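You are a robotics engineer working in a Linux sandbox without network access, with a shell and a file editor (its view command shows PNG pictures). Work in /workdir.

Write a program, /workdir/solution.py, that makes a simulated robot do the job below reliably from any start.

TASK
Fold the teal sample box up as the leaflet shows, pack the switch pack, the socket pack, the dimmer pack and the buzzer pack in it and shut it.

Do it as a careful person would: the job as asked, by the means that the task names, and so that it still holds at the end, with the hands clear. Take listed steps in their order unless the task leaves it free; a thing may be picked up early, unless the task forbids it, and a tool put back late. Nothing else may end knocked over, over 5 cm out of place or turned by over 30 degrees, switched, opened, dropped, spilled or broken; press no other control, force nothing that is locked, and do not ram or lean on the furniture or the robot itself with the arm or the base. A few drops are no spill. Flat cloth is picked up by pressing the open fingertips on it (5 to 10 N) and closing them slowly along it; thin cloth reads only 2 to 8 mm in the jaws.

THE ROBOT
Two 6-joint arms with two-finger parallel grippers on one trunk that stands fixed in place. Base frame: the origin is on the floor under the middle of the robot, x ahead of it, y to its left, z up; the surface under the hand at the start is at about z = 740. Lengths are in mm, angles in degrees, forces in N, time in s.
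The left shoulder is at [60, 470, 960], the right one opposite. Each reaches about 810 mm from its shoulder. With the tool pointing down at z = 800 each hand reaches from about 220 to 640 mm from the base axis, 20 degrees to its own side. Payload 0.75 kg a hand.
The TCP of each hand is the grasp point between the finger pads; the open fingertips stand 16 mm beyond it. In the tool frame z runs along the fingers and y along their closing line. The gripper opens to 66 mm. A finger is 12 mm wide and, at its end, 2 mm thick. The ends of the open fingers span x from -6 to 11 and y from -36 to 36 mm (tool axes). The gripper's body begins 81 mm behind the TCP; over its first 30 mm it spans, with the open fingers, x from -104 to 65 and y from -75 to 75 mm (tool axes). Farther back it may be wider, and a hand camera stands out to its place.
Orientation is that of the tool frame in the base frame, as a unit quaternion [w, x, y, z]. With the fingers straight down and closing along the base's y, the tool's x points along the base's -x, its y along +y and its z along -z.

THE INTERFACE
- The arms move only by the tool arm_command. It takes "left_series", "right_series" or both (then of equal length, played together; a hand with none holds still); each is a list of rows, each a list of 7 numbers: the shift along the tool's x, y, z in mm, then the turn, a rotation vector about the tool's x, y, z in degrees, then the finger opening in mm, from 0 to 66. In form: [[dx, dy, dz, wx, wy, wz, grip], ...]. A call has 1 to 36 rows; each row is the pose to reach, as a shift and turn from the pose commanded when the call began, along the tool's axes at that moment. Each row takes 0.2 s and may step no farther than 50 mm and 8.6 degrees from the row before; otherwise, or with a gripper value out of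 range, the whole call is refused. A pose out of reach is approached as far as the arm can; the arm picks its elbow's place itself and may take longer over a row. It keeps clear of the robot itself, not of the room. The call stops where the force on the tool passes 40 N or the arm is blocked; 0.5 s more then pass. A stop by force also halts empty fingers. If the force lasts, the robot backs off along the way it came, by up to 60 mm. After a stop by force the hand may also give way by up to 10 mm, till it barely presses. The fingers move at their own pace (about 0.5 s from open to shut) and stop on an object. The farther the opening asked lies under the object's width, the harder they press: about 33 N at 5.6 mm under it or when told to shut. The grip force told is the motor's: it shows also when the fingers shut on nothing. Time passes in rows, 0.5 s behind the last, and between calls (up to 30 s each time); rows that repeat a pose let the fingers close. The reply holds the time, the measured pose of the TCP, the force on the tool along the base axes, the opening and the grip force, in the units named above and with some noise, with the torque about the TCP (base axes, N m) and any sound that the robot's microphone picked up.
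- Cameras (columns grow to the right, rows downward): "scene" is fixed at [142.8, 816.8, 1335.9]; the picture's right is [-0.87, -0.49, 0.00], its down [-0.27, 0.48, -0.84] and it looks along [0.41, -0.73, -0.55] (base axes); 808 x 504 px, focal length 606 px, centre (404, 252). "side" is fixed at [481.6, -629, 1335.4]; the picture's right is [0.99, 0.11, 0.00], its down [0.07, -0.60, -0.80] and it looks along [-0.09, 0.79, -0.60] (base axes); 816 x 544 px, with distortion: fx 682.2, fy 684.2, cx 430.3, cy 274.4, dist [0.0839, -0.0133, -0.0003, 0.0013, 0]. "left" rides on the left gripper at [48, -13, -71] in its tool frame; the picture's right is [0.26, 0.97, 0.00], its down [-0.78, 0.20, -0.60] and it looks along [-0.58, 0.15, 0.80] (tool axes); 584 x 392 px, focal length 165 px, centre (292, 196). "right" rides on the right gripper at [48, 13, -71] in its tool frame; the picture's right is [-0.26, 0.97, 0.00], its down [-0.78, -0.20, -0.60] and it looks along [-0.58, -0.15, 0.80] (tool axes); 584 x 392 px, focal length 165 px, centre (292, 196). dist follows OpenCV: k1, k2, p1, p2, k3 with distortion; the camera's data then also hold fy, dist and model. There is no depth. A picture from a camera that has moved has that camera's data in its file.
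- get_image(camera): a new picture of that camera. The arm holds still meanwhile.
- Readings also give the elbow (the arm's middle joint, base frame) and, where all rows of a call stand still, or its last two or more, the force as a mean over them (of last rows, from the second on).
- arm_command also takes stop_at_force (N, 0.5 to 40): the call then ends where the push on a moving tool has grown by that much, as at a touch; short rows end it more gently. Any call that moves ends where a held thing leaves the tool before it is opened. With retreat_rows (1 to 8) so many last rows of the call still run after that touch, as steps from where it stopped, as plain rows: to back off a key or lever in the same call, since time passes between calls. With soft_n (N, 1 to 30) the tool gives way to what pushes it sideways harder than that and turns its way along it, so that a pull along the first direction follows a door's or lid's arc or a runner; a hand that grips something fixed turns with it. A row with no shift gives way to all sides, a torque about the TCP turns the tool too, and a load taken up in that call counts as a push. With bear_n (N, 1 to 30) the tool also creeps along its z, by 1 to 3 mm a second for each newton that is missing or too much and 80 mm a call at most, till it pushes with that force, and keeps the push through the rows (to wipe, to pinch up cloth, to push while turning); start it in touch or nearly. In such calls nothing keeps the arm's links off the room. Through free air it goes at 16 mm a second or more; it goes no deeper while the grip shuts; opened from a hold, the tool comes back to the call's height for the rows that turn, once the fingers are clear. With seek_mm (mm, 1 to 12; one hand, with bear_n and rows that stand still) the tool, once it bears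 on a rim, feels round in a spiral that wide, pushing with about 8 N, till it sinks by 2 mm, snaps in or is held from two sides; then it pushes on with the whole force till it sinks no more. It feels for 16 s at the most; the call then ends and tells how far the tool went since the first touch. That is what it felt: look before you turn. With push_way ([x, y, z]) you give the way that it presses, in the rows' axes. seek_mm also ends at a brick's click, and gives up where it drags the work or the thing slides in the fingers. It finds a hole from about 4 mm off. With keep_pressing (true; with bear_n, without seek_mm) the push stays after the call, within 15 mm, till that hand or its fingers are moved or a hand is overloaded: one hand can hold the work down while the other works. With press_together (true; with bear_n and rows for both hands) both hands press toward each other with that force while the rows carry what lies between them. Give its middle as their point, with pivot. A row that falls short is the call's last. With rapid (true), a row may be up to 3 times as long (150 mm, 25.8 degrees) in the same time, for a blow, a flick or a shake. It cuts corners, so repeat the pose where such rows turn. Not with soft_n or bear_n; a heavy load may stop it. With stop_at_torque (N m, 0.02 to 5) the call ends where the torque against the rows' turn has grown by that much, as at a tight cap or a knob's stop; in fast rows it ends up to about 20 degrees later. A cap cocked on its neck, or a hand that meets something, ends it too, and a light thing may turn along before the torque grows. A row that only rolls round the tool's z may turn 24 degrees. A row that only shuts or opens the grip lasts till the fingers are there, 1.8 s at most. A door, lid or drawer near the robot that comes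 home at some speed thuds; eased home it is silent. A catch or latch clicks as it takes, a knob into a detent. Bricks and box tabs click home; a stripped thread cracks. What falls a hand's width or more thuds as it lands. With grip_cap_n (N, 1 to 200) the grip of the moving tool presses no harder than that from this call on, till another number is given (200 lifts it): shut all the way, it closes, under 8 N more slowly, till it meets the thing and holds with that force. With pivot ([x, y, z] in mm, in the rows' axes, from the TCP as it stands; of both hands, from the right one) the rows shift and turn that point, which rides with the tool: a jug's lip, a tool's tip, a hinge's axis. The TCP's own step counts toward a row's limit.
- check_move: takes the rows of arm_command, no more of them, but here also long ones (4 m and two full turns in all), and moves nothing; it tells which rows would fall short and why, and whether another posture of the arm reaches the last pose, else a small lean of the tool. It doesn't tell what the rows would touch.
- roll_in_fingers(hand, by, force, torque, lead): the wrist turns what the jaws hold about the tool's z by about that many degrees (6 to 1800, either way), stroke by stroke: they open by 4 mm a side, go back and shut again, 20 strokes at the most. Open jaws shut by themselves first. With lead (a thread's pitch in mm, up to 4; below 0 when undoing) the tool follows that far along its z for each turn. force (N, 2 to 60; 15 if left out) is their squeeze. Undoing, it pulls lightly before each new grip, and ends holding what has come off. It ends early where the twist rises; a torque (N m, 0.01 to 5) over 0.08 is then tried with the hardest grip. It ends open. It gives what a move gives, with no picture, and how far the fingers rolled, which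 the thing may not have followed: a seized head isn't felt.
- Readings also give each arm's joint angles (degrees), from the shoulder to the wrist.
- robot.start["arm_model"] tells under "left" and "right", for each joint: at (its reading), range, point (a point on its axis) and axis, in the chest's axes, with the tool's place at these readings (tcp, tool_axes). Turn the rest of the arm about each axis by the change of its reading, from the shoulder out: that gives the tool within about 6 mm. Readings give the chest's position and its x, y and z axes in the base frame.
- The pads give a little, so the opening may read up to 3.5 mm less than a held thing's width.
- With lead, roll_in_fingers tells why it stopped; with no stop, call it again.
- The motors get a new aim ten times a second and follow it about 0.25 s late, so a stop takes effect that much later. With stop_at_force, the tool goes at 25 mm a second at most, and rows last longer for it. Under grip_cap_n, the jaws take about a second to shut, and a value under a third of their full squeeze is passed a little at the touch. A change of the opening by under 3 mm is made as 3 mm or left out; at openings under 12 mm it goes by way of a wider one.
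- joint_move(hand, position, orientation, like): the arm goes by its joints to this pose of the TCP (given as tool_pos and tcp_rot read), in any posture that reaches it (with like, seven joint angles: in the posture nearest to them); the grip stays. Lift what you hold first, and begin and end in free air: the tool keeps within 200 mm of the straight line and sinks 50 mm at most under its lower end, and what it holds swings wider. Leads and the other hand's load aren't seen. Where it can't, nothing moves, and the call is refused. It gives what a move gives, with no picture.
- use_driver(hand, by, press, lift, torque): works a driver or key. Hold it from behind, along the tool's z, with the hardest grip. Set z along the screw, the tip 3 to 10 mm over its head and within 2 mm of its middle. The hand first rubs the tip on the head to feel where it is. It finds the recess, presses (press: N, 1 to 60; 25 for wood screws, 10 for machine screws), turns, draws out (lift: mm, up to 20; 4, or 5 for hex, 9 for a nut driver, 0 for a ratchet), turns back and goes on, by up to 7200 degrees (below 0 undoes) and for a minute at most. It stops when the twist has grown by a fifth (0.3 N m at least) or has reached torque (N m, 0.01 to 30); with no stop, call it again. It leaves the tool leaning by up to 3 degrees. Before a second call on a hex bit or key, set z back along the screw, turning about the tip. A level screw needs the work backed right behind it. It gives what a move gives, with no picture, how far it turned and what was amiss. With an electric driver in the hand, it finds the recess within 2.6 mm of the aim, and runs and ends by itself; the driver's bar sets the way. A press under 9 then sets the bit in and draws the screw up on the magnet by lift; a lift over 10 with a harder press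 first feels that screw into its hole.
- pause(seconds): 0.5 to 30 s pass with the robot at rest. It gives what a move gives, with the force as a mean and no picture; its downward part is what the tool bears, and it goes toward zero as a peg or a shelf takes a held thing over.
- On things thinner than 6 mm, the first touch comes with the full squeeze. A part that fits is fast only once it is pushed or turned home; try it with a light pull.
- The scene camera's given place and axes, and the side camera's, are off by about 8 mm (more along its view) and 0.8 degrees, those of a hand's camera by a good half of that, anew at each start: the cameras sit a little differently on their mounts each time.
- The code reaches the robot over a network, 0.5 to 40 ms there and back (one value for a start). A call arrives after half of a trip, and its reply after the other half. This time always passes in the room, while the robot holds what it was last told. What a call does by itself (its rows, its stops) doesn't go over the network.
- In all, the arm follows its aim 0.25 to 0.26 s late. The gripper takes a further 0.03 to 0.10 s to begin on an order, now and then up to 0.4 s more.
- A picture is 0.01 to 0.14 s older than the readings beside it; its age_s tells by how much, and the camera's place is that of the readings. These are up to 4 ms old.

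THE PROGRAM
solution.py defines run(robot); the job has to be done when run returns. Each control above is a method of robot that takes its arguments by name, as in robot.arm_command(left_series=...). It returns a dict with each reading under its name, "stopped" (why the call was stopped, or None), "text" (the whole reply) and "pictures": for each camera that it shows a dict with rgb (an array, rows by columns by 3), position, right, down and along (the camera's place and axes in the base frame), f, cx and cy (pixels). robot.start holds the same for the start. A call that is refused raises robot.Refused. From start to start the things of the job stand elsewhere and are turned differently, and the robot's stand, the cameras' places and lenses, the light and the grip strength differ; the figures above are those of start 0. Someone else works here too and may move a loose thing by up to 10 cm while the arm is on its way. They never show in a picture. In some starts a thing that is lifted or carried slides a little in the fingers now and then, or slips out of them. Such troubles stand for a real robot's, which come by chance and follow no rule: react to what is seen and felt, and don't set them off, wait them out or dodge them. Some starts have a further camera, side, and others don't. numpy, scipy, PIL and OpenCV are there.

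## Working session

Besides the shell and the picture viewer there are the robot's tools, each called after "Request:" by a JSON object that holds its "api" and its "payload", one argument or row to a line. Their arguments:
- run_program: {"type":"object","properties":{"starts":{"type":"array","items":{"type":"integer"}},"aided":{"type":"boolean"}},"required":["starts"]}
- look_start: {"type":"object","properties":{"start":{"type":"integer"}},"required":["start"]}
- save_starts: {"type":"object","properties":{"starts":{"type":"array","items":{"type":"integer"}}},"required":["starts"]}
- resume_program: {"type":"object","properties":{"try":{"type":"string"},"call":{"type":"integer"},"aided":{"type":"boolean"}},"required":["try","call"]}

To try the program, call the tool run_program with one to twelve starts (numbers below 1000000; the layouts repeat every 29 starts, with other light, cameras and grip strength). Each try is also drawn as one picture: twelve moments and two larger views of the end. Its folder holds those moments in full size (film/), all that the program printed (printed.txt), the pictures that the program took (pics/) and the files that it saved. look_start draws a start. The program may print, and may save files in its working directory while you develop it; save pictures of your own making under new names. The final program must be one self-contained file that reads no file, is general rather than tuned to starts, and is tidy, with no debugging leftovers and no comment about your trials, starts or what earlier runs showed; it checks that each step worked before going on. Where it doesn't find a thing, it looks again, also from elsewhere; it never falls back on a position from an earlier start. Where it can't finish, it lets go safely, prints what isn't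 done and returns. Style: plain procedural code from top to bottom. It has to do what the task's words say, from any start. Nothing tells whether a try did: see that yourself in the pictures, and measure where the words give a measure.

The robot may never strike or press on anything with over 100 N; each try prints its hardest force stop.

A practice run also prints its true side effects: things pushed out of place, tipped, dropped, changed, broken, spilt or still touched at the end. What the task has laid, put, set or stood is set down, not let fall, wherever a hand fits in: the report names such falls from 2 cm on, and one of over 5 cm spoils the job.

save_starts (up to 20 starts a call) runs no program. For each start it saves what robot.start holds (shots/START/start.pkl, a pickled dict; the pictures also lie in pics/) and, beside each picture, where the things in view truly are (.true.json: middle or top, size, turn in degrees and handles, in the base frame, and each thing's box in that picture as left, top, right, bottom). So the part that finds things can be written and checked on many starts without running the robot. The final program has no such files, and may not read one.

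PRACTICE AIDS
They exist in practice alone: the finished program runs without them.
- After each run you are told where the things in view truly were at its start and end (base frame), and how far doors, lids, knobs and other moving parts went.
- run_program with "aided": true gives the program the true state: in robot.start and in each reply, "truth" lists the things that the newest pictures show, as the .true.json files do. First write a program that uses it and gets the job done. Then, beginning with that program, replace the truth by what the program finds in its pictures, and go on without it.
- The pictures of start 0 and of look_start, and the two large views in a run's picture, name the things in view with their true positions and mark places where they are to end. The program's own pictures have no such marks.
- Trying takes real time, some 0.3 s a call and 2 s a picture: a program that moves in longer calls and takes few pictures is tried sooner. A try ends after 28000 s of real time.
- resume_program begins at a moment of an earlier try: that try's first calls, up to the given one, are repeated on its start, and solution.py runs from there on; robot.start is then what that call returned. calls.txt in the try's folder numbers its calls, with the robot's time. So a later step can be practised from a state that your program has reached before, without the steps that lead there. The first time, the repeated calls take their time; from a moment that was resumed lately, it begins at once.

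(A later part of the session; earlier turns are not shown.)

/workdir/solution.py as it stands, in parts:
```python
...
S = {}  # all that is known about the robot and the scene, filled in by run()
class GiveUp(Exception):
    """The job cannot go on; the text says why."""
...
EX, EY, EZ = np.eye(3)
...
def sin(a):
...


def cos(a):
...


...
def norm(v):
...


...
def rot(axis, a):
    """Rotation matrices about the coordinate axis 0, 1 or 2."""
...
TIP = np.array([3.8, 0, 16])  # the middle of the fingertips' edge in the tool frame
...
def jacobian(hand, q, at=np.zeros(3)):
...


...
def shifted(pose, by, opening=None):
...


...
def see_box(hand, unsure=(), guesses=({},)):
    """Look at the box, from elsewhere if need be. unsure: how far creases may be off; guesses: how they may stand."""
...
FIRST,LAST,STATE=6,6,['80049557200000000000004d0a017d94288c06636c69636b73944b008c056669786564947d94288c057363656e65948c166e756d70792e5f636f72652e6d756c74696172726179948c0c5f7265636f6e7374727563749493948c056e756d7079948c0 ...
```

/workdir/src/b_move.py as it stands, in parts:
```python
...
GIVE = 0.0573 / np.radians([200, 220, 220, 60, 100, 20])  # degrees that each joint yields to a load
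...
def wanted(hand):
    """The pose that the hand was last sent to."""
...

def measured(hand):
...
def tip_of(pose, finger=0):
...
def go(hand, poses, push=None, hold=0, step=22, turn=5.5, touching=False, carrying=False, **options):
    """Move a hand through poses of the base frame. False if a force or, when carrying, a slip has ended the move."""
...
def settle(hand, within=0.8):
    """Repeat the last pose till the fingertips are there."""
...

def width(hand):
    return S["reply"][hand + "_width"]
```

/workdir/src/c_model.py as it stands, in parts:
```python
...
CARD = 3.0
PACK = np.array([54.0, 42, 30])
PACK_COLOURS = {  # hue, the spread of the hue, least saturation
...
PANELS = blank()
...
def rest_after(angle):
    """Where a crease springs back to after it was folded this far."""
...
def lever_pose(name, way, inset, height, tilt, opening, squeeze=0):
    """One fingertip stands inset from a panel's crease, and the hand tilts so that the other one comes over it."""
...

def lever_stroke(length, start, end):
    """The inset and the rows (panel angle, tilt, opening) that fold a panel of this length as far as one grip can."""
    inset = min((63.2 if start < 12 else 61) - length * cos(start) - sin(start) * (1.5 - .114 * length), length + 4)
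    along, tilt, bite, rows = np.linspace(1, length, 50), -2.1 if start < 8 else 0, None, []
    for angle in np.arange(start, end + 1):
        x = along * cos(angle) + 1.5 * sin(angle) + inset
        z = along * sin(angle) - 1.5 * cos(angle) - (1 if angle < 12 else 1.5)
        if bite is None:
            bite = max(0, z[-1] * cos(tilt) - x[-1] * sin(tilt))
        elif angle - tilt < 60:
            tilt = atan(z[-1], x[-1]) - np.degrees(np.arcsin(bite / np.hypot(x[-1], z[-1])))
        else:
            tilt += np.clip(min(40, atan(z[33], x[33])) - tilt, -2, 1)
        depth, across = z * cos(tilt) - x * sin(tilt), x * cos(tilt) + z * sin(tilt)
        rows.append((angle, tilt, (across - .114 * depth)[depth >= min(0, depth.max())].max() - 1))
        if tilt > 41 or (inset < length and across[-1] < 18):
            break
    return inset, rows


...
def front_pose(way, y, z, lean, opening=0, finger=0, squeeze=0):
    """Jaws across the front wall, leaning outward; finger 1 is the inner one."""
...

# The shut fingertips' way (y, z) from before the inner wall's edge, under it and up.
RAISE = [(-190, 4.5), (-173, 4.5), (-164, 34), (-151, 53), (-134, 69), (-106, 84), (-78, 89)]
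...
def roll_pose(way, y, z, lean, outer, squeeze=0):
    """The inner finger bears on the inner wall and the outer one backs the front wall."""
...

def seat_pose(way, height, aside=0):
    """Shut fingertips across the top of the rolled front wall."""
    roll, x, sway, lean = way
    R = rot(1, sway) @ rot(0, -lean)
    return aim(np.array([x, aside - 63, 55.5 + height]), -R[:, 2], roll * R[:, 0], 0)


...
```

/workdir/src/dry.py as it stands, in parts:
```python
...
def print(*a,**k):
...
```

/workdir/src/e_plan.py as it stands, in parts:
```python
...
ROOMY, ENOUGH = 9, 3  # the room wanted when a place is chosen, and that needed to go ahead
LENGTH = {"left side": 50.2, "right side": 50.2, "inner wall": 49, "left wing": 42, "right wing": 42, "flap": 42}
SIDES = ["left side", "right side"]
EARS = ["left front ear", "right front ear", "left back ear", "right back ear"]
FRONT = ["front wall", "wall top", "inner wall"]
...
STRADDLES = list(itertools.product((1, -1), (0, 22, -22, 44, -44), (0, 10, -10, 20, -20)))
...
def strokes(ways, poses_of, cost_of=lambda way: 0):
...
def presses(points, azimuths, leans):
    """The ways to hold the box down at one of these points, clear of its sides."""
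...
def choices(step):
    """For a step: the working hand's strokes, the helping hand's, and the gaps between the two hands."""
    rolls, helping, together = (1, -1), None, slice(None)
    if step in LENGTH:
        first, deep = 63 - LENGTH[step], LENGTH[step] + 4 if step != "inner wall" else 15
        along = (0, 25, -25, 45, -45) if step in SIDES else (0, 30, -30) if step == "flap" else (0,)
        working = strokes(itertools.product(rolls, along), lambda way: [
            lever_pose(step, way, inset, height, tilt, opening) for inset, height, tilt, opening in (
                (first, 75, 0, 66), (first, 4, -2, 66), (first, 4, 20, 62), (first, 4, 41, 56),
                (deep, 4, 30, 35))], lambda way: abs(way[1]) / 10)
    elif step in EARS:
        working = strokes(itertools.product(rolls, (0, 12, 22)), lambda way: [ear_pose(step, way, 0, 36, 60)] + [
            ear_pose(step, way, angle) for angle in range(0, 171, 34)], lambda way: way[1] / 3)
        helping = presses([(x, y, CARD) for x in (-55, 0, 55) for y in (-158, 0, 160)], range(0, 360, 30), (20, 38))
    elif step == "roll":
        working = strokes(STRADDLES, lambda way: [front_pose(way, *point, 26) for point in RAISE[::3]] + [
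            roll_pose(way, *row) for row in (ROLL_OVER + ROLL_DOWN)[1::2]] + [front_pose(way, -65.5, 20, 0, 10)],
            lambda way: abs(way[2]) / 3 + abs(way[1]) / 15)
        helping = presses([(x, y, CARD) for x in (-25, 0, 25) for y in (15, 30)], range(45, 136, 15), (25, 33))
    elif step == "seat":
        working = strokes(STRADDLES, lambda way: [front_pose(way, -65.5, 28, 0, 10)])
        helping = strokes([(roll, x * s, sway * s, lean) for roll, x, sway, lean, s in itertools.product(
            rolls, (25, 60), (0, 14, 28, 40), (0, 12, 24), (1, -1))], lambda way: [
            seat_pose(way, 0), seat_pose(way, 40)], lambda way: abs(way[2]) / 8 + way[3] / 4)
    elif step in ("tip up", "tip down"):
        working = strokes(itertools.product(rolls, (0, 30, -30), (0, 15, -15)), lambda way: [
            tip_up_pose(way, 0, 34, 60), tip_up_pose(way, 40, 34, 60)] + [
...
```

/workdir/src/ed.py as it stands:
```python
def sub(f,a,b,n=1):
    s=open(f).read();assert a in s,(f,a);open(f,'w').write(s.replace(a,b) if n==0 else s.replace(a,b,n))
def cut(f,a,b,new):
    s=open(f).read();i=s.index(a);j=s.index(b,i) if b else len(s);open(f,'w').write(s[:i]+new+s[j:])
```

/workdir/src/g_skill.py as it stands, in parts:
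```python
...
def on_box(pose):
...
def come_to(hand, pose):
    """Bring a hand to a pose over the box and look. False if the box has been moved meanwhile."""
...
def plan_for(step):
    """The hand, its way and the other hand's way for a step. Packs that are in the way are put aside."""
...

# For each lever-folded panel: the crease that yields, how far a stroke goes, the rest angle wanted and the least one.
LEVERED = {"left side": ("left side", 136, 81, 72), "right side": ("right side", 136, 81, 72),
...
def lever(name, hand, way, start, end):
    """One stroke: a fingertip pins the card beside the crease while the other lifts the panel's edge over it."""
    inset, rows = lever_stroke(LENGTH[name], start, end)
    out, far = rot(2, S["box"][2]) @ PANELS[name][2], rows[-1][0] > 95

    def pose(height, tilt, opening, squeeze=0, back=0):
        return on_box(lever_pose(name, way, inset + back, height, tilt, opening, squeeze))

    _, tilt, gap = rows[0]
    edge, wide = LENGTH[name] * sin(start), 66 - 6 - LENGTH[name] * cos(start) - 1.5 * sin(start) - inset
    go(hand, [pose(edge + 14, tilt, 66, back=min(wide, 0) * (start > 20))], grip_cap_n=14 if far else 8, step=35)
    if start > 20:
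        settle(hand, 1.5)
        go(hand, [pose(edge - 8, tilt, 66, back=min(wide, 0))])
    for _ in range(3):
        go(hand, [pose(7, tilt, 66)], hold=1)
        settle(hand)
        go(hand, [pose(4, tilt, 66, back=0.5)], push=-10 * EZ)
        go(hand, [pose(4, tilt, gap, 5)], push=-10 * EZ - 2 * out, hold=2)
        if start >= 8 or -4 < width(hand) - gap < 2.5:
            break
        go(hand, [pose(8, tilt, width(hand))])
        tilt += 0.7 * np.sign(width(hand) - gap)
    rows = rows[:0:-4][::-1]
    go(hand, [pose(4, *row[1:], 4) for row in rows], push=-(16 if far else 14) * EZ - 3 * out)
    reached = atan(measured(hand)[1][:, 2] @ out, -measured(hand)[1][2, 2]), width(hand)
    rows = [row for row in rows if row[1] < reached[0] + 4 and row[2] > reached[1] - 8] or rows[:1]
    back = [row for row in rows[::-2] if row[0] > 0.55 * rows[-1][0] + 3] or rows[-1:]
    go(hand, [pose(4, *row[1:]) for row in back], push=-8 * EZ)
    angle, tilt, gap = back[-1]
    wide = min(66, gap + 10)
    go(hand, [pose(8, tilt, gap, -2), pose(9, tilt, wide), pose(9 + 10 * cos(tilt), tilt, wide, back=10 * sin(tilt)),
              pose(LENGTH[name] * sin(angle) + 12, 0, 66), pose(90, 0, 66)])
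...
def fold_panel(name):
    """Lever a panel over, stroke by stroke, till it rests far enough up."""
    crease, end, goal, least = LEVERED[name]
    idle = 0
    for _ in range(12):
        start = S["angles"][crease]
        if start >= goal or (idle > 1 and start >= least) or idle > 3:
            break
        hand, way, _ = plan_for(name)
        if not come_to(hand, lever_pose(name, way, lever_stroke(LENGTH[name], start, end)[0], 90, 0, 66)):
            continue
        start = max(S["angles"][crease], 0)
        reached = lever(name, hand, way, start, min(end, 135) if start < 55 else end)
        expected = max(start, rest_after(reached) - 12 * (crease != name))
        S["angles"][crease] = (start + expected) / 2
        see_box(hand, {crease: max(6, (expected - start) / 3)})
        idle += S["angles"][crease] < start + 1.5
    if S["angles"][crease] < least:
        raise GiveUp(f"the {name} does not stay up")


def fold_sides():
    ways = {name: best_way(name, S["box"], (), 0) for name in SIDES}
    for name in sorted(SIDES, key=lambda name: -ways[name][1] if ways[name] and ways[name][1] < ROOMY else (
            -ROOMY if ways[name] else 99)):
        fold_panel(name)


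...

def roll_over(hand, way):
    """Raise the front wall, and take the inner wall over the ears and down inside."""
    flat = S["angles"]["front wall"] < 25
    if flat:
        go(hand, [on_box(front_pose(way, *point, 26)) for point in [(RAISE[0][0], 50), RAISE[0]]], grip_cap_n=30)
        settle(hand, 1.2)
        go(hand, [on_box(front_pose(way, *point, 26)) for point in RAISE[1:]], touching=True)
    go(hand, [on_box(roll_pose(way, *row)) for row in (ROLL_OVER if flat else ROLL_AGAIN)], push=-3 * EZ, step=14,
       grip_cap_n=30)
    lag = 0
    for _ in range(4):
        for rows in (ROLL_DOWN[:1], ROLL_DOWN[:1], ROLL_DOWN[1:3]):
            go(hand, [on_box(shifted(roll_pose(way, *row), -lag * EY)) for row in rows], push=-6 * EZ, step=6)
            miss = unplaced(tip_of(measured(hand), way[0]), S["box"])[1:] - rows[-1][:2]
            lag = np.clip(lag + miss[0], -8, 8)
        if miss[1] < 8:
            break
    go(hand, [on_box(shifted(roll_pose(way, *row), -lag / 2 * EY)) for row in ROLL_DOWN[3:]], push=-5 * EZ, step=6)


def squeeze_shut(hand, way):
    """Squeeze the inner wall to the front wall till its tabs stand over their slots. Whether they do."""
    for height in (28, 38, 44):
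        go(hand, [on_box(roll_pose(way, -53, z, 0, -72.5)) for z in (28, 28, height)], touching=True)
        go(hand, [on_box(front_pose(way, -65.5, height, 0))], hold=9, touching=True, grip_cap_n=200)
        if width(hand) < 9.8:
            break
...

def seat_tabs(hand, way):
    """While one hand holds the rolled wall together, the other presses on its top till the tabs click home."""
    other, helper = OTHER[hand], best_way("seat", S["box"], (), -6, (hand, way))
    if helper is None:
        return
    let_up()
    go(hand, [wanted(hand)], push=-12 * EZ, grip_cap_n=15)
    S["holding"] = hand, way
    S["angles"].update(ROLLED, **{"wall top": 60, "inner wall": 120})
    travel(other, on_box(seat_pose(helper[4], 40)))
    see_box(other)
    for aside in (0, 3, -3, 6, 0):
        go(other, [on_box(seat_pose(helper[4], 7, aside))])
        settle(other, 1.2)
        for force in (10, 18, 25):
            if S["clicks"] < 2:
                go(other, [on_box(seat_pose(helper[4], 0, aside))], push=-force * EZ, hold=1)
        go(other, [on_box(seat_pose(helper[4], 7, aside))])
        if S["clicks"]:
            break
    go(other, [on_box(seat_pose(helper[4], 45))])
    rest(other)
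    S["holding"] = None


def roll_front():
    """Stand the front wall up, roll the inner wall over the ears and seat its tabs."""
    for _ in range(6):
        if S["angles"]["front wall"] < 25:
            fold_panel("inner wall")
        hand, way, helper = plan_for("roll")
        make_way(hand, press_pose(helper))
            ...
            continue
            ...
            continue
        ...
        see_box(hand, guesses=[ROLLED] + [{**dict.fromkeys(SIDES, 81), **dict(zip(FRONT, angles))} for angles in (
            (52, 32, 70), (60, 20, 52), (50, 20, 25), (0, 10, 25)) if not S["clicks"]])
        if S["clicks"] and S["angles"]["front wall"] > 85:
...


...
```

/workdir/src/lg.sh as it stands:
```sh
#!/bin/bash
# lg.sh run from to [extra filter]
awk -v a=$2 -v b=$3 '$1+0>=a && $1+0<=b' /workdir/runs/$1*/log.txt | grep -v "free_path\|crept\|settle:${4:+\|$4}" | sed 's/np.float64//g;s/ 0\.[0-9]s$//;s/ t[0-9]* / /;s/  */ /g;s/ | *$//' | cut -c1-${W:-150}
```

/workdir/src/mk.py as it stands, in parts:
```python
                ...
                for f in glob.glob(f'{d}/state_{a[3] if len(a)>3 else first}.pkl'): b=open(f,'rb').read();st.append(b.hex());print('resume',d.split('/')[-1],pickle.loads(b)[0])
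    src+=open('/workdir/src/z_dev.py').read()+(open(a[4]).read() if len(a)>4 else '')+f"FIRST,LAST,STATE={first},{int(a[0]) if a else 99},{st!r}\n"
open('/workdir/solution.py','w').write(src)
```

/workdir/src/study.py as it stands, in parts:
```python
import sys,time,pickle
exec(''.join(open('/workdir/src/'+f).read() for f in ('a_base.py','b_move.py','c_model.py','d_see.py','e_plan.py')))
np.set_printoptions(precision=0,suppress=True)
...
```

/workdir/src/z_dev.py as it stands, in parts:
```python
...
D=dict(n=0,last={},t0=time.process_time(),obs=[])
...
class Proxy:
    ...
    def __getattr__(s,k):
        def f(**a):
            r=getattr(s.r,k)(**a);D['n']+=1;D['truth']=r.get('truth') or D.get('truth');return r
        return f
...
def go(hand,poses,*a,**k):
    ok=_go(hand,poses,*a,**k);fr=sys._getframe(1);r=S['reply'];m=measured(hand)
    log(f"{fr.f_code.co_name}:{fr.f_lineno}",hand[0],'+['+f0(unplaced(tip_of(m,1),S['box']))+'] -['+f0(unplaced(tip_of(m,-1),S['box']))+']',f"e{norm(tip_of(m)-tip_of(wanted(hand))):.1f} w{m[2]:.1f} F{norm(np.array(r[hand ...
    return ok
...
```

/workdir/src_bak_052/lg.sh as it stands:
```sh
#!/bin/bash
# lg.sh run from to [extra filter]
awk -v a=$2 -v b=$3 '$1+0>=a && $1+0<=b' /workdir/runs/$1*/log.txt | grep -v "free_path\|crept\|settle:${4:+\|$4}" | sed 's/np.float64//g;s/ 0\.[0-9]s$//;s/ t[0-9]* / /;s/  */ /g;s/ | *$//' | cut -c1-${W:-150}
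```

```bash
cd /workdir/src; W=150 bash lg.sh 053 282 400 'travel\|plan_for\|pinch\|slide_box' | sed -n 1,100p
```

```text
282 let_up:1284 r +[-62 -171 76] -[-62 -171 76] e1.0 w0.0 F18 | 384 176 y23 z2 t0 RS=81 LF=84 RF=88 LB=88 RB=88 swi:312 -122 755 y-141 t0 soc:529 -322
285 track left d[-1.3 -0.2 0.1] at 383.7 174.8 23.1 n121 s0.92 
286 lever:1640 l +[2 -116 18] -[2 -182 17] e6.3 w65.9 F9
287 lever:1645 l +[-1 -110 3] -[-2 -176 -0] e5.0 w65.9 F10
291 lever:1647 l +[1 -109 2] -[1 -174 -1] e3.6 w65.5 F18
292 lever:1648 l +[0 -108 2] -[0 -174 -1] e2.8 w65.2 F17
293 lever:1651 l +[1 -111 4] -[1 -174 1] e4.8 w62.6 F28 | 383 177 y23 z2 t0 
294 lever:1645 l +[-0 -112 6] -[-1 -178 5] e0.8 w65.5 F33
295 lever:1647 l +[-1 -110 2] -[-0 -175 0] e2.6 w65.5 F18
296 lever:1648 l +[-0 -110 2] -[-0 -172 -0] e2.7 w62.6 F18
297 lever:1654 l +[0 -111 3] -[0 -156 39] e0.8 w57.6 F22 | WT=28 IW=20 
298 lever:1658 l +[-1 -111 3] -[-1 -164 28] e2.1 w58.3 F13 | 383 178 y23 z2 t0 WT=9 IW=4 
299 lever:1661 l +[-1 -115 92] -[-1 -180 92] e3.3 w65.9 F10
300 track left d[-1.0 2.3 -0.1] at 382.7 177.1 23.0 n104 s0.80 WT=12/9~1.5 IW=0/4
300 better_spot ([], [array([350., 140., 30.])]) 3.0s
302 track left d[0.7 0.4 -0.0] at 383.4 177.5 22.9 n61 s0.77 WT=13/9 IW=0/4
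310 track left d[0.9 -0.2 -0.2] at 350.5 141.2 29.1 n72 s0.83 WT=13/9 IW=0/4
313 track left d[0.5 -0.6 -0.0] at 351.0 140.6 29.1 n105 s0.81 
314 hold_down:1606 l +[23 12 11] -[23 12 11] e1.3 w0.0 F13
315 hold_down:1609 l +[22 14 5] -[22 14 5] e2.3 w0.0 F26 | 350 142 y29 z1 t0 RB=85 
317 track right d[0.3 -0.9 0.2] at 351.3 139.8 29.3 n87 s0.84 WT=14/9 IW=0/4
318 roll_over:1730 r +[1 -190 3] -[1 -190 3] e2.0 w0.0 F15
322 roll_over:1732 r +[-1 -78 90] -[-1 -78 90] e1.7 w0.0 F20 | FW=1 WT=11 IW=6 
323 roll_over:1733 r +[-8 -41 54] -[-1 -83 31] e16.0 w47.9 F19
324 roll_over:1738 r +[-9 -49 44] -[-4 -82 28] e21.3 w37.1 F5
325 roll_over:1738 r +[-11 -47 42] -[-6 -80 26] e24.1 w37.1 F21
326 roll_over:1738 r +[-11 -44 26] -[-7 -76 16] e23.9 w33.1 F21
327 roll_over:1743 r +[-9 -55 10] -[-9 -73 11] e20.0 w18.4 F27
328 squeeze_shut:1749 r +[-1 -53 28] -[-1 -72 28] e0.7 w18.4 F32
329 squeeze_shut:1750 r +[-0 -65 28] -[-0 -65 28] e0.6 w0.0 F28
330 roll_front:1797 r +[0 -65 28] -[0 -65 28] e0.3 w0.0 F28
331 roll_front:1798 r +[-1 -37 103] -[-0 -93 102] e0.3 w55.8 F8
332 track right None
332 track right None
332 track right None
332 track right d[-0.6 0.1 0.0] at 350.6 139.8 29.3 n64 s0.83 WT=18/11 IW=-1/6
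332 track right d[-0.4 1.1 -0.3] at 350.9 140.9 29.1 n60 s0.81 WT=6/11 IW=22/6
334 track right d[0.5 -0.5 -0.0] at 351.2 139.3 29.3 n83 s0.81 WT=19/11 IW=0/6
335 roll_over:1730 r +[1 -190 5] -[1 -190 5] e1.5 w0.0 F16
337 roll_over:1732 r +[2 -83 90] -[2 -83 90] e5.3 w0.0 F19 | FW=67 WT=23 IW=13 
338 roll_over:1733 r +[-2 -45 63] -[5 -86 41] e7.8 w47.5 F24 | LF=108 RF=118 FW=94 WT=49 IW=17 
339 roll_over:1738 r +[-2 -45 60] -[4 -79 43] e3.8 w38.5 F11 | LS=80 LF=110 RF=109 FW=93 WT=57 
340 roll_over:1738 r +[-2 -45 60] -[4 -79 43] e3.9 w38.5 F10
341 roll_over:1738 r +[-2 -44 58] -[2 -75 47] e10.9 w33.5 F35 | LS=83 RS=83 LF=112 RF=111 WT=63 
342 roll_over:1738 r +[-1 -45 57] -[4 -79 40] e6.2 w38.5 F18 | WT=65 
343 roll_over:1738 r +[-1 -45 57] -[4 -79 40] e6.5 w38.5 F22
344 roll_over:1738 r +[-1 -44 52] -[2 -76 41] e4.8 w33.1 F24 | LS=90 RS=90 FW=91 WT=81 IW=16 
345 roll_over:1743 r +[1 -44 51] -[1 -70 49] e0.0 w26.6 F22 | RS=92 LF=106 RF=107 FW=89 WT=86 stops so far: 1, the hardest at 40 N STOP stopped in row
346 squeeze_shut:1749 r +[5 -47 55] -[5 -67 54] e27.7 w19.4 F14 | LS=87 RS=87 LF=98 RF=99 FW=91 WT=78 IW=13 stops so far: 1, the hardest at 40 N 
347 squeeze_shut:1750 r +[6 -59 56] -[6 -59 56] e29.4 w0.0 F23 | LF=94 RF=95 FW=86 WT=81 IW=10 stops so far: 1, the hardest at 40 N 
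348 roll_front:1797 r +[10 -55 71] -[10 -55 71] e15.8 w0.0 F8 | LS=80 RS=81 LF=88 RF=90 FW=83 WT=53 IW=8 stops so far: 1, the hardest at 40 N 
349 roll_front:1798 r +[7 -30 145] -[8 -85 143] e13.2 w55.4 F8 | LS=79 LF=86 FW=51 WT=45 IW=6 stops so far: 1, the hardest at 40 N 
350 track right d[5.5 6.1 2.3] at 356.6 145.4 31.6 n30 s0.53 LS=88/79 RS=90/81 LF=90/86 FW=91/51 WT=84/45 IW=96/6
350 track right d[1.3 -3.2 0.2] at 352.5 136.1 29.4 n46 s0.57 RF=86/90 WT=32/45 IW=71/6
350 track right d[-2.3 0.6 -0.6] at 348.9 139.9 28.7 n55 s0.70 FW=58/51 WT=22/45 IW=18/6
350 track right d[-0.5 1.4 -0.4] at 350.7 140.7 28.9 n48 s0.53 WT=20/45 IW=25/6
350 track right d[0.1 1.4 0.1] at 351.3 140.7 29.4 n69 s0.64 FW=-0/51 WT=10/45 IW=100/6
350 track right d[22.2 -28.3 0.2] at 373.3 111.0 29.5 n34 s0.57 LS=88/79 RS=88/81 LF=90/86 FW=90/51 WT=84/45 IW=96/6
350 track right d[3.6 -3.0 0.2] at 354.7 136.2 29.5 n44 s0.57 RF=86/90 WT=31/45 IW=69/6
350 track right None
350 track right d[-0.5 1.4 -0.4] at 350.7 140.7 28.9 n48 s0.53 WT=20/45 IW=25/6
350 track right None
351 let_up:1284 l +[35 21 83] -[35 21 83] e8.2 w0.0 F9 | 350 142 y29 z2 t0 stops so far: 1, the hardest at 40 N 
354 track left d[1.7 -8.8 -2.9] at 353.0 131.8 26.5 n67 s0.78 FW=52/40 WT=6/36 IW=100/5
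355 lever:1640 l +[2 -109 20] -[2 -175 18] e3.1 w65.9 F30 | FW=24 stops so far: 1, the hardest at 40 N 
356 lever:1645 l +[-0 -112 6] -[0 -178 4] e0.8 w65.9 F11 | 354 134 y26 z2 t1 FW=6 stops so far: 1, the hardest at 40 N 
357 lever:1647 l +[-1 -111 2] -[-1 -177 0] e1.9 w65.5 F33 | FW=0 stops so far: 1, the hardest at 40 N 
358 lever:1648 l +[-1 -112 2] -[-1 -168 -0] e2.8 w56.9 F18 | stops so far: 1, the hardest at 40 N 
359 lever:1651 l +[-1 -112 8] -[-0 -168 6] e0.8 w56.9 F36 | 354 134 y26 z2 t0 FW=8 stops so far: 1, the hardest at 40 N 
360 lever:1645 l +[0 -113 10] -[0 -179 8] e0.8 w65.9 F34 | FW=10 stops so far: 1, the hardest at 40 N 
362 lever:1647 l +[-1 -107 3] -[-1 -173 -0] e6.2 w65.9 F16 | 351 137 y27 z2 t0 FW=1 stops so far: 1, the hardest at 40 N 
363 lever:1648 l +[-1 -109 3] -[-1 -171 -0] e2.7 w61.9 F14 | stops so far: 1, the hardest at 40 N 
364 lever:1654 l +[-1 -109 3] -[-1 -153 31] e4.8 w52.6 F28 | WT=53 IW=7 stops so far: 1, the hardest at 40 N 
365 lever:1658 l +[-1 -108 3] -[-1 -162 23] e4.3 w57.6 F13 | WT=44 stops so far: 1, the hardest at 40 N 
366 lever:1661 l +[-0 -115 99] -[-0 -181 99] e10.0 w65.9 F18 | FW=13 stops so far: 1, the hardest at 40 N 
367 track left None
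367 track left None
369 track left d[-0.9 4.3 0.3] at 352.1 136.1 26.7 n129 s0.65 FW=53/13 WT=101/44~5.9 IW=100/6
369 track left None
371 track left d[-0.4 -0.5 0.3] at 351.7 135.6 27.0 n57 s0.64 FW=52/13 WT=0/-1~6.0 IW=100/6
371 track left None
373 track left None
373 track left None
375 track left d[0.2 0.1 -0.1] at 352.0 135.7 26.9 n142 s0.82 FW=51/13 WT=-0/44 IW=39/6
376 lever:1640 l +[-2 -109 12] -[-2 -175 9] e4.2 w65.9 F33 | 362 116 y30 z2 t0 FW=0 WT=11 IW=1 stops so far: 1, the hardest at 40 N 
377 lever:1645 l +[-1 -112 6] -[-1 -177 3] e2.0 w65.9 F31 | WT=-0 stops so far: 1, the hardest at 40 N 
381 lever:1647 l +[1 -112 5] -[1 -178 2] e1.4 w65.9 F24 | 362 116 y30 z2 t0 stops so far: 1, the hardest at 40 N 
382 lever:1648 l +[1 -115 4] -[1 -174 2] e2.0 w59.0 F20 | 361 118 y30 z2 t0 stops so far: 1, the hardest at 40 N 
383 lever:1654 l +[0 -113 3] -[-1 -156 37] e1.7 w54.0 F24 | 360 119 y30 z2 t0 WT=14 IW=3 stops so far: 1, the hardest at 40 N 
384 lever:1658 l +[-0 -110 3] -[-0 -162 28] e2.8 w57.6 F14 | stops so far: 1, the hardest at 40 N 
385 lever:1661 l +[-1 -111 90] -[-1 -177 89] e1.6 w65.9 F9 | FW=12 stops so far: 1, the hardest at 40 N 
386 track left None
386 track left None
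388 track left d[8.4 -17.3 3.6] at 360.3 118.4 30.5 n114 s0.73 FW=51/12 WT=5/14~3.5
390 track left d[0.1 -0.8 0.5] at 360.5 117.6 30.9 n66 s0.85 FW=51/12 WT=27/14~3.2
392 track left d[0.2 0.5 -0.6] at 360.7 118.1 30.3 n118 s0.84 FW=51/12 WT=27/14
393 hold_down:1606 l +[22 27 10] -[22 27 10] e0.6 w0.0 F13 | RB=78 stops so far: 1, the hardest at 40 N 
394 hold_down:1609 l +[22 28 5] -[22 28 5] e1.7 w0.0 F29 | 360 119 y30 z1 t0 RB=70 stops so far: 1, the hardest at 40 N 
396 track right None
396 track right None
```

```bash
cd /workdir/src; sed -i 's/s\/np.float64\/\/g;/s\/np.float64\/\/g;s\/stops so far: [0-9]*, the hardest at [0-9]* N\/\/;/' lg.sh; W=130 bash lg.sh 053 397 520 'travel\|plan_for\|pinch\|slide_box\|track\|lever\|hold_down\|let_up' | sed 's/roll_over/ro/;s/squeeze_shut/sq/'
```

```text
399 ro:1733 r +[-8 -51 49] -[-0 -85 25] e19.4 w42.8 F15
400 ro:1738 r +[-14 -51 32] -[-9 -84 16] e34.2 w36.7 F11
401 ro:1738 r +[-14 -44 35] -[-9 -77 19] e31.7 w36.7 F14
402 ro:1738 r +[-10 -44 27] -[-7 -75 17] e23.1 w32.8 F21
403 ro:1743 r +[-9 -55 10] -[-9 -73 11] e20.0 w18.0 F24
404 sq:1749 r +[-0 -55 24] -[-0 -73 24] e3.6 w18.0 F22
405 sq:1750 r +[1 -65 26] -[1 -65 26] e1.8 w0.0 F26
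406 roll_front:1797 r +[2 -66 27] -[2 -66 27] e1.6 w0.0 F25
407 roll_front:1798 r +[3 -39 103] -[3 -95 103] e3.5 w55.8 F18
408 better_spot ([], [array([335., 140., 15.])]) 1.0s
438 ro:1730 r +[-41 -191 5] -[-41 -191 5] e2.8 w0.0 F10
442 ro:1732 r +[-43 -79 90] -[-43 -79 90] e1.8 w0.0 F18 | FW=62 WT=41 IW=8 
443 ro:1733 r +[-47 -39 76] -[-43 -79 53] e10.0 w46.8 F27 | LF=87 FW=76 WT=65 IW=10 
444 ro:1738 r +[-46 -46 70] -[-43 -78 53] e7.7 w36.4 F25 | LF=89 FW=77 WT=66 
445 ro:1738 r +[-46 -46 70] -[-43 -78 53] e7.9 w36.4 F26
446 ro:1738 r +[-45 -37 66] -[-43 -67 54] e19.5 w32.4 F28 | LS=80 LF=104 RF=101 FW=90 WT=62 
447 ro:1738 r +[-46 -50 69] -[-43 -82 52] e6.2 w36.4 F21 | LF=86 RF=90 FW=73 WT=71 
448 ro:1738 r +[-46 -48 69] -[-43 -81 52] e7.0 w36.7 F27
449 ro:1738 r +[-45 -37 66] -[-42 -67 54] e19.1 w32.0 F25 | LF=103 RF=101 FW=90 WT=61 
450 ro:1738 r +[-46 -48 69] -[-43 -79 53] e7.0 w35.6 F21 | LF=86 RF=90 FW=76 WT=68 
451 ro:1738 r +[-45 -48 69] -[-43 -79 53] e7.0 w35.6 F25
452 ro:1738 r +[-45 -38 66] -[-42 -67 54] e19.4 w32.0 F27 | LF=102 RF=100 FW=89 WT=62 
453 ro:1738 r +[-45 -48 69] -[-42 -80 53] e6.9 w36.0 F21 | LF=86 RF=90 FW=75 WT=68 
454 ro:1738 r +[-45 -48 69] -[-42 -80 53] e6.9 w36.4 F27
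455 ro:1738 r +[-44 -37 66] -[-42 -67 54] e19.6 w32.4 F27 | 335 141 y16 z1 t0 LF=102 RF=101 FW=90 WT=61 
456 ro:1743 r +[-43 -47 55] -[-42 -66 54] e27.7 w18.7 F30 | LS=87 RS=87 LF=104 RF=105 WT=78 IW=13 
457 sq:1749 r +[-43 -46 54] -[-42 -64 54] e27.0 w18.4 F31 | LF=106 RF=107 FW=91 WT=79 IW=11 
458 sq:1750 r +[-41 -59 54] -[-41 -59 54] e27.2 w0.0 F11 | LF=105 RF=105 FW=89 WT=84 IW=7 
459 roll_front:1797 r +[-41 -59 58] -[-41 -59 58] e4.0 w0.0 F8 | LS=84 RS=84 LF=98 RF=98 FW=91 WT=61 
460 roll_front:1798 r +[-41 -30 130] -[-40 -87 128] e0.9 w56.5 F8 | LS=79 RS=81 LF=86 RF=90 FW=51 WT=44 
464 ro:1733 r +[-48 -53 59] -[-44 -88 35] e9.7 w43.2 F16 | LS=80 LF=104 RF=101 FW=90 WT=62 IW=8 
465 ro:1738 r +[-48 -50 57] -[-46 -83 40] e8.6 w37.4 F19 | LS=82 RS=84 LF=110 RF=106 FW=92 WT=67 IW=10 
466 ro:1738 r +[-48 -49 57] -[-45 -82 41] e11.4 w36.7 F32 | IW=11 
467 ro:1738 r +[-46 -48 57] -[-44 -80 42] e0.0 w35.6 F14 | LS=83 IW=12 STOP stopped in row 3 (right hand): the force on the
468 ro:1738 r +[-47 -43 59] -[-44 -77 42] e8.0 w38.2 F7 | LF=108 RF=105 IW=10 
469 ro:1738 r +[-47 -43 59] -[-44 -77 42] e6.8 w38.2 F10
470 ro:1738 r +[-46 -42 56] -[-44 -73 45] e9.2 w32.8 F26 | LS=85 RS=86 LF=109 WT=70 IW=17 
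471 ro:1738 r +[-46 -47 52] -[-43 -81 36] e11.9 w38.2 F18 | LS=89 RS=89 LF=99 RF=96 FW=84 WT=85 IW=16 
472 ro:1738 r +[-46 -48 53] -[-43 -82 36] e13.2 w38.2 F11
473 ro:1738 r +[-46 -41 51] -[-44 -71 41] e6.5 w32.4 F21 | LF=104 RF=102 FW=91 WT=83 IW=14 
474 ro:1743 r +[-45 -50 41] -[-45 -68 40] e12.7 w18.7 F22 | LS=90 RS=90 LF=92 RF=92 WT=98 IW=39 
475 sq:1749 r +[-45 -50 41] -[-45 -68 41] e13.2 w18.7 F24 | 335 141 y16 z2 t0 
476 sq:1750 r +[-42 -56 41] -[-42 -68 41] e13.7 w12.6 F5 | 336 142 y16 z2 t0 LF=90 RF=90 WT=97 IW=60 
477 sq:1749 r +[-42 -52 46] -[-42 -71 46] e8.5 w19.4 F17 | LS=89 RS=89 FW=88 WT=87 IW=46 
478 sq:1750 r +[-43 -60 48] -[-43 -70 48] e9.8 w10.4 F12 | 336 141 y16 z2 t1 LS=90 RS=90 FW=89 WT=97 IW=62 
479 sq:1749 r +[-43 -51 58] -[-43 -71 58] e13.8 w19.4 F7 | 335 143 y16 z2 t0 LS=84 RS=84 LF=88 RF=88 FW=77 WT=65 IW=36 
480 sq:1750 r +[-43 -63 59] -[-43 -63 59] e15.4 w0.0 F14 | 335 144 y16 z2 t0 LS=83 RS=82 LF=84 RF=86 FW=63 WT=66 
481 roll_front:1797 r +[-42 -63 70] -[-42 -63 70] e10.8 w0.0 F27 | LS=79 RS=81 FW=56 WT=58 IW=34 
482 roll_front:1798 r +[-44 -34 144] -[-44 -90 142] e9.1 w55.8 F7 | 334 144 y16 z2 t0 LF=86 FW=52 WT=56 
487 ro:1733 r +[-49 -52 61] -[-45 -86 37] e8.3 w42.8 F15 | LF=95 RF=88 FW=72 WT=62 
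488 ro:1738 r +[-49 -48 60] -[-46 -81 43] e6.6 w37.4 F16 | LS=80 LF=99 RF=93 FW=74 IW=35 
489 ro:1738 r +[-49 -47 59] -[-46 -80 42] e7.9 w37.4 F16 | LF=102 RF=95 FW=76 
490 ro:1738 r +[-48 -38 52] -[-47 -70 40] e6.7 w34.2 F17 | LS=88 RS=87 LF=117 RF=109 FW=88 IW=39 
491 ro:1743 r +[-48 -41 48] -[-48 -67 47] e21.8 w25.9 F22 | LS=92 RS=83 LF=111 RF=93 FW=91 WT=26 IW=90 
492 sq:1749 r +[-48 -41 47] -[-48 -67 47] e21.5 w25.9 F32 | WT=28 
493 sq:1750 r +[-48 -45 48] -[-48 -67 47] e21.8 w22.0 F16 | 335 144 y16 z1 t0 LF=106 RF=91 WT=16 IW=106 
494 sq:1749 r +[-47 -48 46] -[-47 -69 46] e9.2 w20.5 F11 | LS=84 RS=84 LF=90 RF=90 FW=89 WT=38 IW=94 
495 sq:1750 r +[-47 -55 46] -[-47 -67 46] e9.6 w12.6 F13 | LS=86 RS=86 FW=90 WT=42 IW=109 
496 sq:1749 r +[-45 -52 46] -[-45 -71 46] e2.8 w18.4 F9 | LF=89 FW=87 WT=61 IW=78 
497 sq:1750 r +[-45 -60 47] -[-45 -67 47] e3.8 w7.9 F25 | 335 143 y16 z1 t0 LS=88 RS=88 FW=90 WT=64 IW=115 
499 seat_tabs:1762 r +[-44 -62 47] -[-44 -71 47] e3.0 w8.6 F16 | 336 142 y16 z3 t1 WT=70 IW=110 
506 seat_tabs:1768 l +[61 -63 63] -[61 -63 63] e0.9 w0.0 F21 | 335 140 y16 z2 t1 WT=80 IW=100 BW=-1 
507 seat_tabs:1773 l +[61 -64 63] -[61 -64 63] e1.1 w0.0 F20
508 seat_tabs:1776 l +[60 -62 100] -[60 -62 100] e0.6 w0.0 F8
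510 roll_front:1797 r +[-50 -64 44] -[-51 -73 44] e1.1 w9.0 F10 | 335 139 y16 z2 t0 
511 roll_front:1798 r +[-48 -40 124] -[-49 -96 124] e6.1 w55.8 F8
```

```bash
cd /workdir/src
python3 - <<'E'
from ed import *
cut('c_model.py','def lever_stroke','    for angle in np.arange(start','''def lever_stroke(name, start, end):
    """The inset and the rows (panel angle, tilt, opening) that fold a panel as far as one grip can."""
    length = LENGTH[name]
    inset = min((63.2 if start < 12 else 61) - length * cos(start) - sin(start) * (1.5 - .114 * length), length + 4)
    if name == "inner wall":  # pinning the narrow wall top at first keeps its crease from taking the bend
        inset = min(inset, 4.5 if start < 12 else 36)
    along, tilt, bite, rows = np.linspace(1, length, 50), -133 / (length + inset) * (start < 8), None, []
''')
sub('e_plan.py','LENGTH = {"left side": 50.2, "right side": 50.2, "inner wall": 49, "left wing": 42, "right wing": 42, "flap": 42}\n','')
sub('c_model.py','PACK = np.array','LENGTH = {"left side": 50.2, "right side": 50.2, "inner wall": 49, "left wing": 42, "right wing": 42, "flap": 42}\nPACK = np.array')
cut('c_model.py',"# The shut fingertips' way",'def seat_pose','''def roll_pose(way, y, z, lean, outer):
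    """The inner fingertip at y and z, and the outer one at its own y."""
    return front_pose(way, y, z, lean, (y - outer) / cos(lean), 1)


def raise_rows(bend):
    """Rows for roll_pose that stand the front wall up by pushing on the inner wall, which rests bent so far."""
    rows = []
    for front in np.linspace(0, 87, 7):
        angles = np.cumsum([front, 10, bend + 10, -90])
        y, z = [-69, CARD / 2] + [50, 7, 27 + front / 10, CARD / 2] @ np.c_[-cos(angles), sin(angles)]
        rows.append((y, z, 26 - front / 8, y - 46))
    return [(y - 30, z + height, 26, y - 76) for y, z, *_ in rows[:1] for height in (45, 0)] + rows


# Rows for roll_pose that stand a half-rolled wall up with the outer finger, and that take the inner wall down inside.
# The front wall stays short of upright, so that the sides can close in and the ears sink.
RAISE_AGAIN = [(-125, 100, 40, -170), (-100, 85, 40, -146), (-78, 79, 42, -124), (-56, 73, 42, -99), (-38, 68, 36, -82)]
ROLL_DOWN = [(-38, 61, 14, -88), (-38, 52, 10, -88), (-41, 43, 6, -88), (-45, 35, 0, -86)]


''')
sub('e_plan.py','LENGTH[step] + 4 if step != "inner wall" else 15','LENGTH[step] + 4 if step != "inner wall" else 30')
cut('e_plan.py','        working = strokes(STRADDLES, lambda way: [front_pose(way, *point, 26)','        helping = presses([(x, y, CARD) for x in (-25','''        rows = raise_rows(55)[1::2] + RAISE_AGAIN[2:3] + ROLL_DOWN[::3]
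        working = strokes(STRADDLES, lambda way: [roll_pose(way, *row) for row in rows],
                          lambda way: abs(way[2]) / 3 + abs(way[1]) / 15)
''')
sub('b_move.py','def width(hand)','''def bear(hand, poses, push, most):
    """Take the fingertips through poses against a load of at most so much. Gives that load, or None if they stick."""
    for pose in poses:
        for _ in range(5):
            go(hand, [pose], push=push, step=6)
            miss, J = tip_of(wanted(hand)) - tip_of(measured(hand)), jacobian(hand, S[hand]["read"], TIP)[:3]
            push = np.clip(push + 0.7 * np.linalg.solve(J * GIVE @ J.T, miss), [-5, -5, -most], [5, 5, 0])
            if norm(miss * [1, 1, 0.6]) < 3.5:
                break
        else:
            return None
    return push


def width(hand)''')
cut('g_skill.py','# For each lever-folded','    _, tilt, gap = rows[0]','''# For each lever-folded panel: how far a stroke goes, the rest angle wanted and the least one.
LEVERED = {"left side": (136, 81, 72), "right side": (136, 81, 72), "inner wall": (112, 50, 42),
           "left wing": (172, 94, 90), "right wing": (172, 94, 90), "flap": (135, 68, 55)}


def lever(name, hand, way, start, end):
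    """One stroke: a fingertip pins the card beside the crease while the other lifts the panel's edge over it."""
    inset, rows = lever_stroke(name, start, end)
    out = rot(2, S["box"][2]) @ PANELS[name][2]
    hard = rows[-1][0] > 95 or (name == "inner wall" and start >= 12)

    def pose(height, tilt, opening, squeeze=0, back=0):
        return on_box(lever_pose(name, way, inset + back, height, tilt, opening, squeeze))

''')
cut('g_skill.py','    _, tilt, gap = rows[0]','        go(hand, [pose(4, tilt, gap, 5)]','''    _, tilt, gap = rows[0]
    edge, span = LENGTH[name] * sin(start), min(66, gap + 5)
    spare = min(60 - LENGTH[name] * cos(start) - 1.5 * sin(start) - inset, 0)
    go(hand, [pose(edge + 14, tilt, span, back=spare * (start > 20))], grip_cap_n=14 if hard else 8, step=35)
    if start > 20:
        settle(hand, 1.5)
        go(hand, [pose(edge - 8, tilt, span, back=spare)])
    for _ in range(3):
        go(hand, [pose(7, tilt, span)], hold=1)
        settle(hand)
        go(hand, [pose(4, tilt, span, back=0.5)], push=-10 * EZ)
''')
sub('g_skill.py','(16 if far else 14)','(16 if hard else 14)')
cut('g_skill.py','    crease, end, goal, least = LEVERED','def fold_sides','''    (end, goal, least), idle = LEVERED[name], 0
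    for _ in range(12):
        start = S["angles"][name]
        if start >= goal or (idle > 1 and start >= least) or idle > 3:
            break
        hand, way, _ = plan_for(name)
        if not come_to(hand, lever_pose(name, way, lever_stroke(name, start, end)[0], 90, 0, 66)):
            continue
        start = max(S["angles"][name], 0)
        expected = max(start, rest_after(lever(name, hand, way, start, min(end, 135) if start < 55 else end)))
        S["angles"][name] = (start + expected) / 2
        see_box(hand, {name: max(6, (expected - start) / 3)})
        idle += S["angles"][name] < start + 1.5
    if S["angles"][name] < least:
        raise GiveUp(f"the {name} does not stay up")


''')
cut('g_skill.py','def roll_over','def seat_tabs','''def roll_over(hand, way):
    """Raise the front wall, and take the inner wall over the ears and down inside. Whether it has gone down."""
    front, top, inner = (S["angles"][name] for name in FRONT)
    rows = raise_rows(top + inner) if front < 25 else RAISE_AGAIN
    go(hand, [on_box(roll_pose(way, *row)) for row in rows[:2]], grip_cap_n=30)
    settle(hand, 1.5)
    go(hand, [on_box(roll_pose(way, *row)) for row in rows[2:]], touching=True, step=12)
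    for attempt in range(3):
        down = [shifted(roll_pose(way, *row), -2 * attempt * EY) for row in ROLL_DOWN]
        if bear(hand, [on_box(pose) for pose in down], -3 * EZ, 13 + 3 * attempt) is not None:
            return True
        go(hand, [on_box(shifted(down[0], 10 * EZ))], touching=True)
    return False


def squeeze_shut(hand, way):
    """Squeeze the inner wall to the front wall till its tabs stand over their slots. Whether they do."""
    for height in (35, 42, 46):
        go(hand, [on_box(roll_pose(way, -48, height, 0, -74))], push=-4 * EZ, hold=1)
        go(hand, [on_box(front_pose(way, -65.5, height, 0))], push=-2 * EZ, hold=9, grip_cap_n=200)
        if width(hand) < 9.8:
            break
    return 5 < width(hand) < 9.8


''')
sub('g_skill.py','''        roll_over(hand, way)
        if squeeze_shut(hand, way):
            seat_tabs(hand, way)
        p, R, _ = measured(hand)
        go(hand, [(p, R, 0)], touching=True)
''','''        if roll_over(hand, way) and squeeze_shut(hand, way):
            seat_tabs(hand, way)
        p, R, _ = measured(hand)
        go(hand, [(p, R, S[hand]["opening"])], touching=True)
''')
sub('g_skill.py','(50, 20, 25), (0, 10, 25))','(45, 10, 55), (0, 0, 65))')
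E
grep -n "lever_stroke\|def jacobian" *.py; python3 mk.py 6 050 6 >/dev/null; python3 - <<'E'
exec(open('/workdir/solution.py').read().split('# ======== dev hooks')[0])
np.set_printoptions(precision=0,suppress=True)
for s in (0,18,39,48): i,r=lever_stroke('inner wall',s,112);print(s,round(i,1),np.array(r[::12]+r[-1:]).tolist() and [tuple(np.round(x).astype(int).tolist()) for x in r[::12]+r[-1:]])
print([tuple(np.round(x).astype(int).tolist()) for x in raise_rows(56)])
E
```

```text
a_base.py:167:def jacobian(hand, q, at=np.zeros(3)):
c_model.py:115:def lever_stroke(name, start, end):
g_skill.py:169:    inset, rows = lever_stroke(name, start, end)
g_skill.py:213:        if not come_to(hand, lever_pose(name, way, lever_stroke(name, start, end)[0], 90, 0, 66)):
0 4.5 [(0, -2, 53), (12, 8, 52), (24, 19, 52), (36, 30, 51), (48, 41, 50), (48, 41, 50)]
18 15.7 [(18, 0, 60), (30, 9, 59), (42, 18, 57), (54, 27, 55), (66, 37, 53), (72, 41, 51)]
39 25.5 [(39, 0, 60), (51, 7, 57), (63, 14, 54), (75, 21, 49), (87, 28, 44), (99, 40, 41), (111, 40, 32), (112, 40, 31)]
48 31.2 [(48, 0, 60), (60, 6, 56), (72, 13, 52), (84, 25, 50), (96, 37, 47), (108, 40, 39), (112, 40, 36)]
[(-164, 74, 26, -210), (-164, 29, 26, -210), (-134, 29, 26, -180), (-125, 45, 24, -171), (-112, 59, 22, -158), (-95, 70, 21, -141), (-76, 75, 19, -122), (-57, 75, 17, -103), (-37, 70, 15, -83)]
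```

```bash
cd /workdir/src; python3 - <<'E'
from ed import *
sub('g_skill.py','LENGTH[name] * sin(start), min(66, gap + 5)','LENGTH[name] * sin(start), min(66, gap + 5) if start < 12 else 66')
sub('z_dev.py',"r=getattr(s.r,k)(**a);D['n']+=1;","D['c']=D.get('c',0)+1\n            if D['c']>CALLS: raise KeyError('call limit')\n            r=getattr(s.r,k)(**a);D['n']+=1;")
sub('z_dev.py',"time_s|chest|stopped|","time_s|chest|stop|")
sub('mk.py','f"FIRST,LAST,STATE=','f"CALLS={__import__(\'os\').environ.get(\'CALLS\',9999)}\\nFIRST,LAST,STATE=')
E
CALLS=150 python3 mk.py 6 050 6 >/dev/null; python3 -c "import ast;ast.parse(open('/workdir/solution.py').read())"
```

```text
(no output)
```

Request:
{"api": "resume_program", "payload": {
  "try": "050_start16",
  "call": 281,
  "aided": true
}}

```text
start 16: the program ran to its end; ended at 708 s after 150 calls; force stops 0; side effects: kit is still touched; picture: runs/054_start16/film.png
truly, at the start (base frame, mm): teal sample box middle [423.0, 178.0, 741.0], turned 14.0 degrees; switch pack middle [312.0, -122.0, 755.0], turned -141.0 degrees; teal sample box inside top [422.0, 179.0, 743.0], turned 14.0 degrees; socket pack middle [529.0, -322.0, 755.0], turned -31.0 degrees; dimmer pack middle [405.0, -119.0, 755.0], turned 99.0 degrees; buzzer pack middle [434.0, -339.0, 755.0], turned 89.0 degrees; teal sample box left front ear middle [340.0, 59.0, 741.0], turned to -0.0 degrees (shut 90.0, open 0.0); teal sample box left side middle [317.0, 151.0, 741.0], turned to -0.0 degrees (shut 90.0, open 0.0); teal sample box front wall middle [446.0, 86.0, 741.0], turned to -0.0 degrees (shut 90.0, open 0.0); teal sample box left back ear middle [294.0, 242.0, 741.0], turned to 0.0 degrees (shut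 90.0, open 0.0); teal sample box wall top middle [453.0, 59.0, 741.0], turned to -0.0 degrees (shut 90.0, open 0.0); teal sample box inner wall middle [460.0, 32.0, 741.0], turned to -0.0 degrees (shut 90.0, open 0.0); teal sample box back wall middle [399.0, 269.0, 741.0], turned to -0.0 degrees (shut 90.0, open 0.0); teal sample box left lid wing middle [282.0, 334.0, 741.0], turned to 0.0 degrees (shut 90.0, open 0.0); teal sample box right front ear middle [552.0, 113.0, 741.0], turned to -0.0 degrees (shut 90.0, open 0.0); teal sample box right side middle [528.0, 205.0, 741.0], turned to -0.0 degrees (shut 90.0, open 0.0)
truly, at the end (base frame, mm): teal sample box middle [334.0, 105.0, 741.0], turned -14.0 degrees; switch pack middle [317.0, -203.0, 755.0], turned -150.0 degrees; teal sample box inside top [334.0, 107.0, 743.0], turned -14.0 degrees; socket pack middle [529.0, -322.0, 755.0], turned -31.0 degrees; dimmer pack middle [405.0, -119.0, 755.0], turned 99.0 degrees; buzzer pack middle [434.0, -339.0, 755.0], turned 89.0 degrees; teal sample box right front ear middle [374.0, 24.0, 771.0], turned to 84.9 degrees (shut 90.0, open 0.0); teal sample box left back ear middle [290.0, 192.0, 772.0], turned to 73.6 degrees (shut 90.0, open 0.0); teal sample box back wall middle [357.0, 197.0, 742.0], turned to 0.0 degrees (shut 90.0, open 0.0); teal sample box front wall middle [311.0, 14.0, 741.0], turned to -0.0 degrees (shut 90.0, open 0.0); teal sample box left side middle [246.0, 127.0, 766.0], turned to 75.7 degrees (shut 90.0, open 0.0); teal sample box inner wall middle [300.0, -29.0, 763.0], turned to 56.0 degrees (shut 90.0, open 0.0); teal sample box wall top middle [304.0, -14.0, 742.0], turned to 3.1 degrees (shut 90.0, open 0.0); teal sample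 box right back ear middle [409.0, 155.0, 770.0], turned to 87.7 degrees (shut 90.0, open 0.0); teal sample box left front ear middle [257.0, 54.0, 773.0], turned to 83.8 degrees (shut 90.0, open 0.0); teal sample box right side middle [419.0, 84.0, 766.0], turned to 81.2 degrees (shut 90.0, open 0.0)
truly, parts that move: teal sample box left front ear turns from 90 (shut) to 0 (open) degrees: -0 at the start, -0 to 83.9 on the way, 83.8 at the end; teal sample box left side turns from 90 (shut) to 0 (open) degrees: -0 at the start, -0 to 79.2 on the way, 75.7 at the end; teal sample box front wall turns from 90 (shut) to 0 (open) degrees: -0 at the start, -0.6 to 0.2 on the way, -0 at the end; teal sample box left back ear turns from 90 (shut) to 0 (open) degrees: 0 at the start, 0 to 87.8 on the way, 73.6 at the end; teal sample box wall top turns from 90 (shut) to 0 (open) degrees: -0 at the start, -0 to 12.9 on the way, 3.1 at the end; teal sample box inner wall turns from 90 (shut) to 0 (open) degrees: -0 at the start, -0 to 112.6 on the way, 56 at the end; teal sample box back wall turns from 90 (shut) to 0 (open) degrees: -0 at the start, -0.3 to -0 on the way, 0 at the end; teal sample box left lid wing turns from 90 (shut) to 0 (open) degrees: 0 at the start, 0 to 0.1 on the way, 0.1 at the end
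CRASH KeyError('call limit') [('go', 2010), ('go', 297), ('f', 2005)]
cpu 13 LS=76 RS=81 LF=84 RF=85 LB=74 RB=88 FW=-0 WT=3 IW=56 BW=0
```

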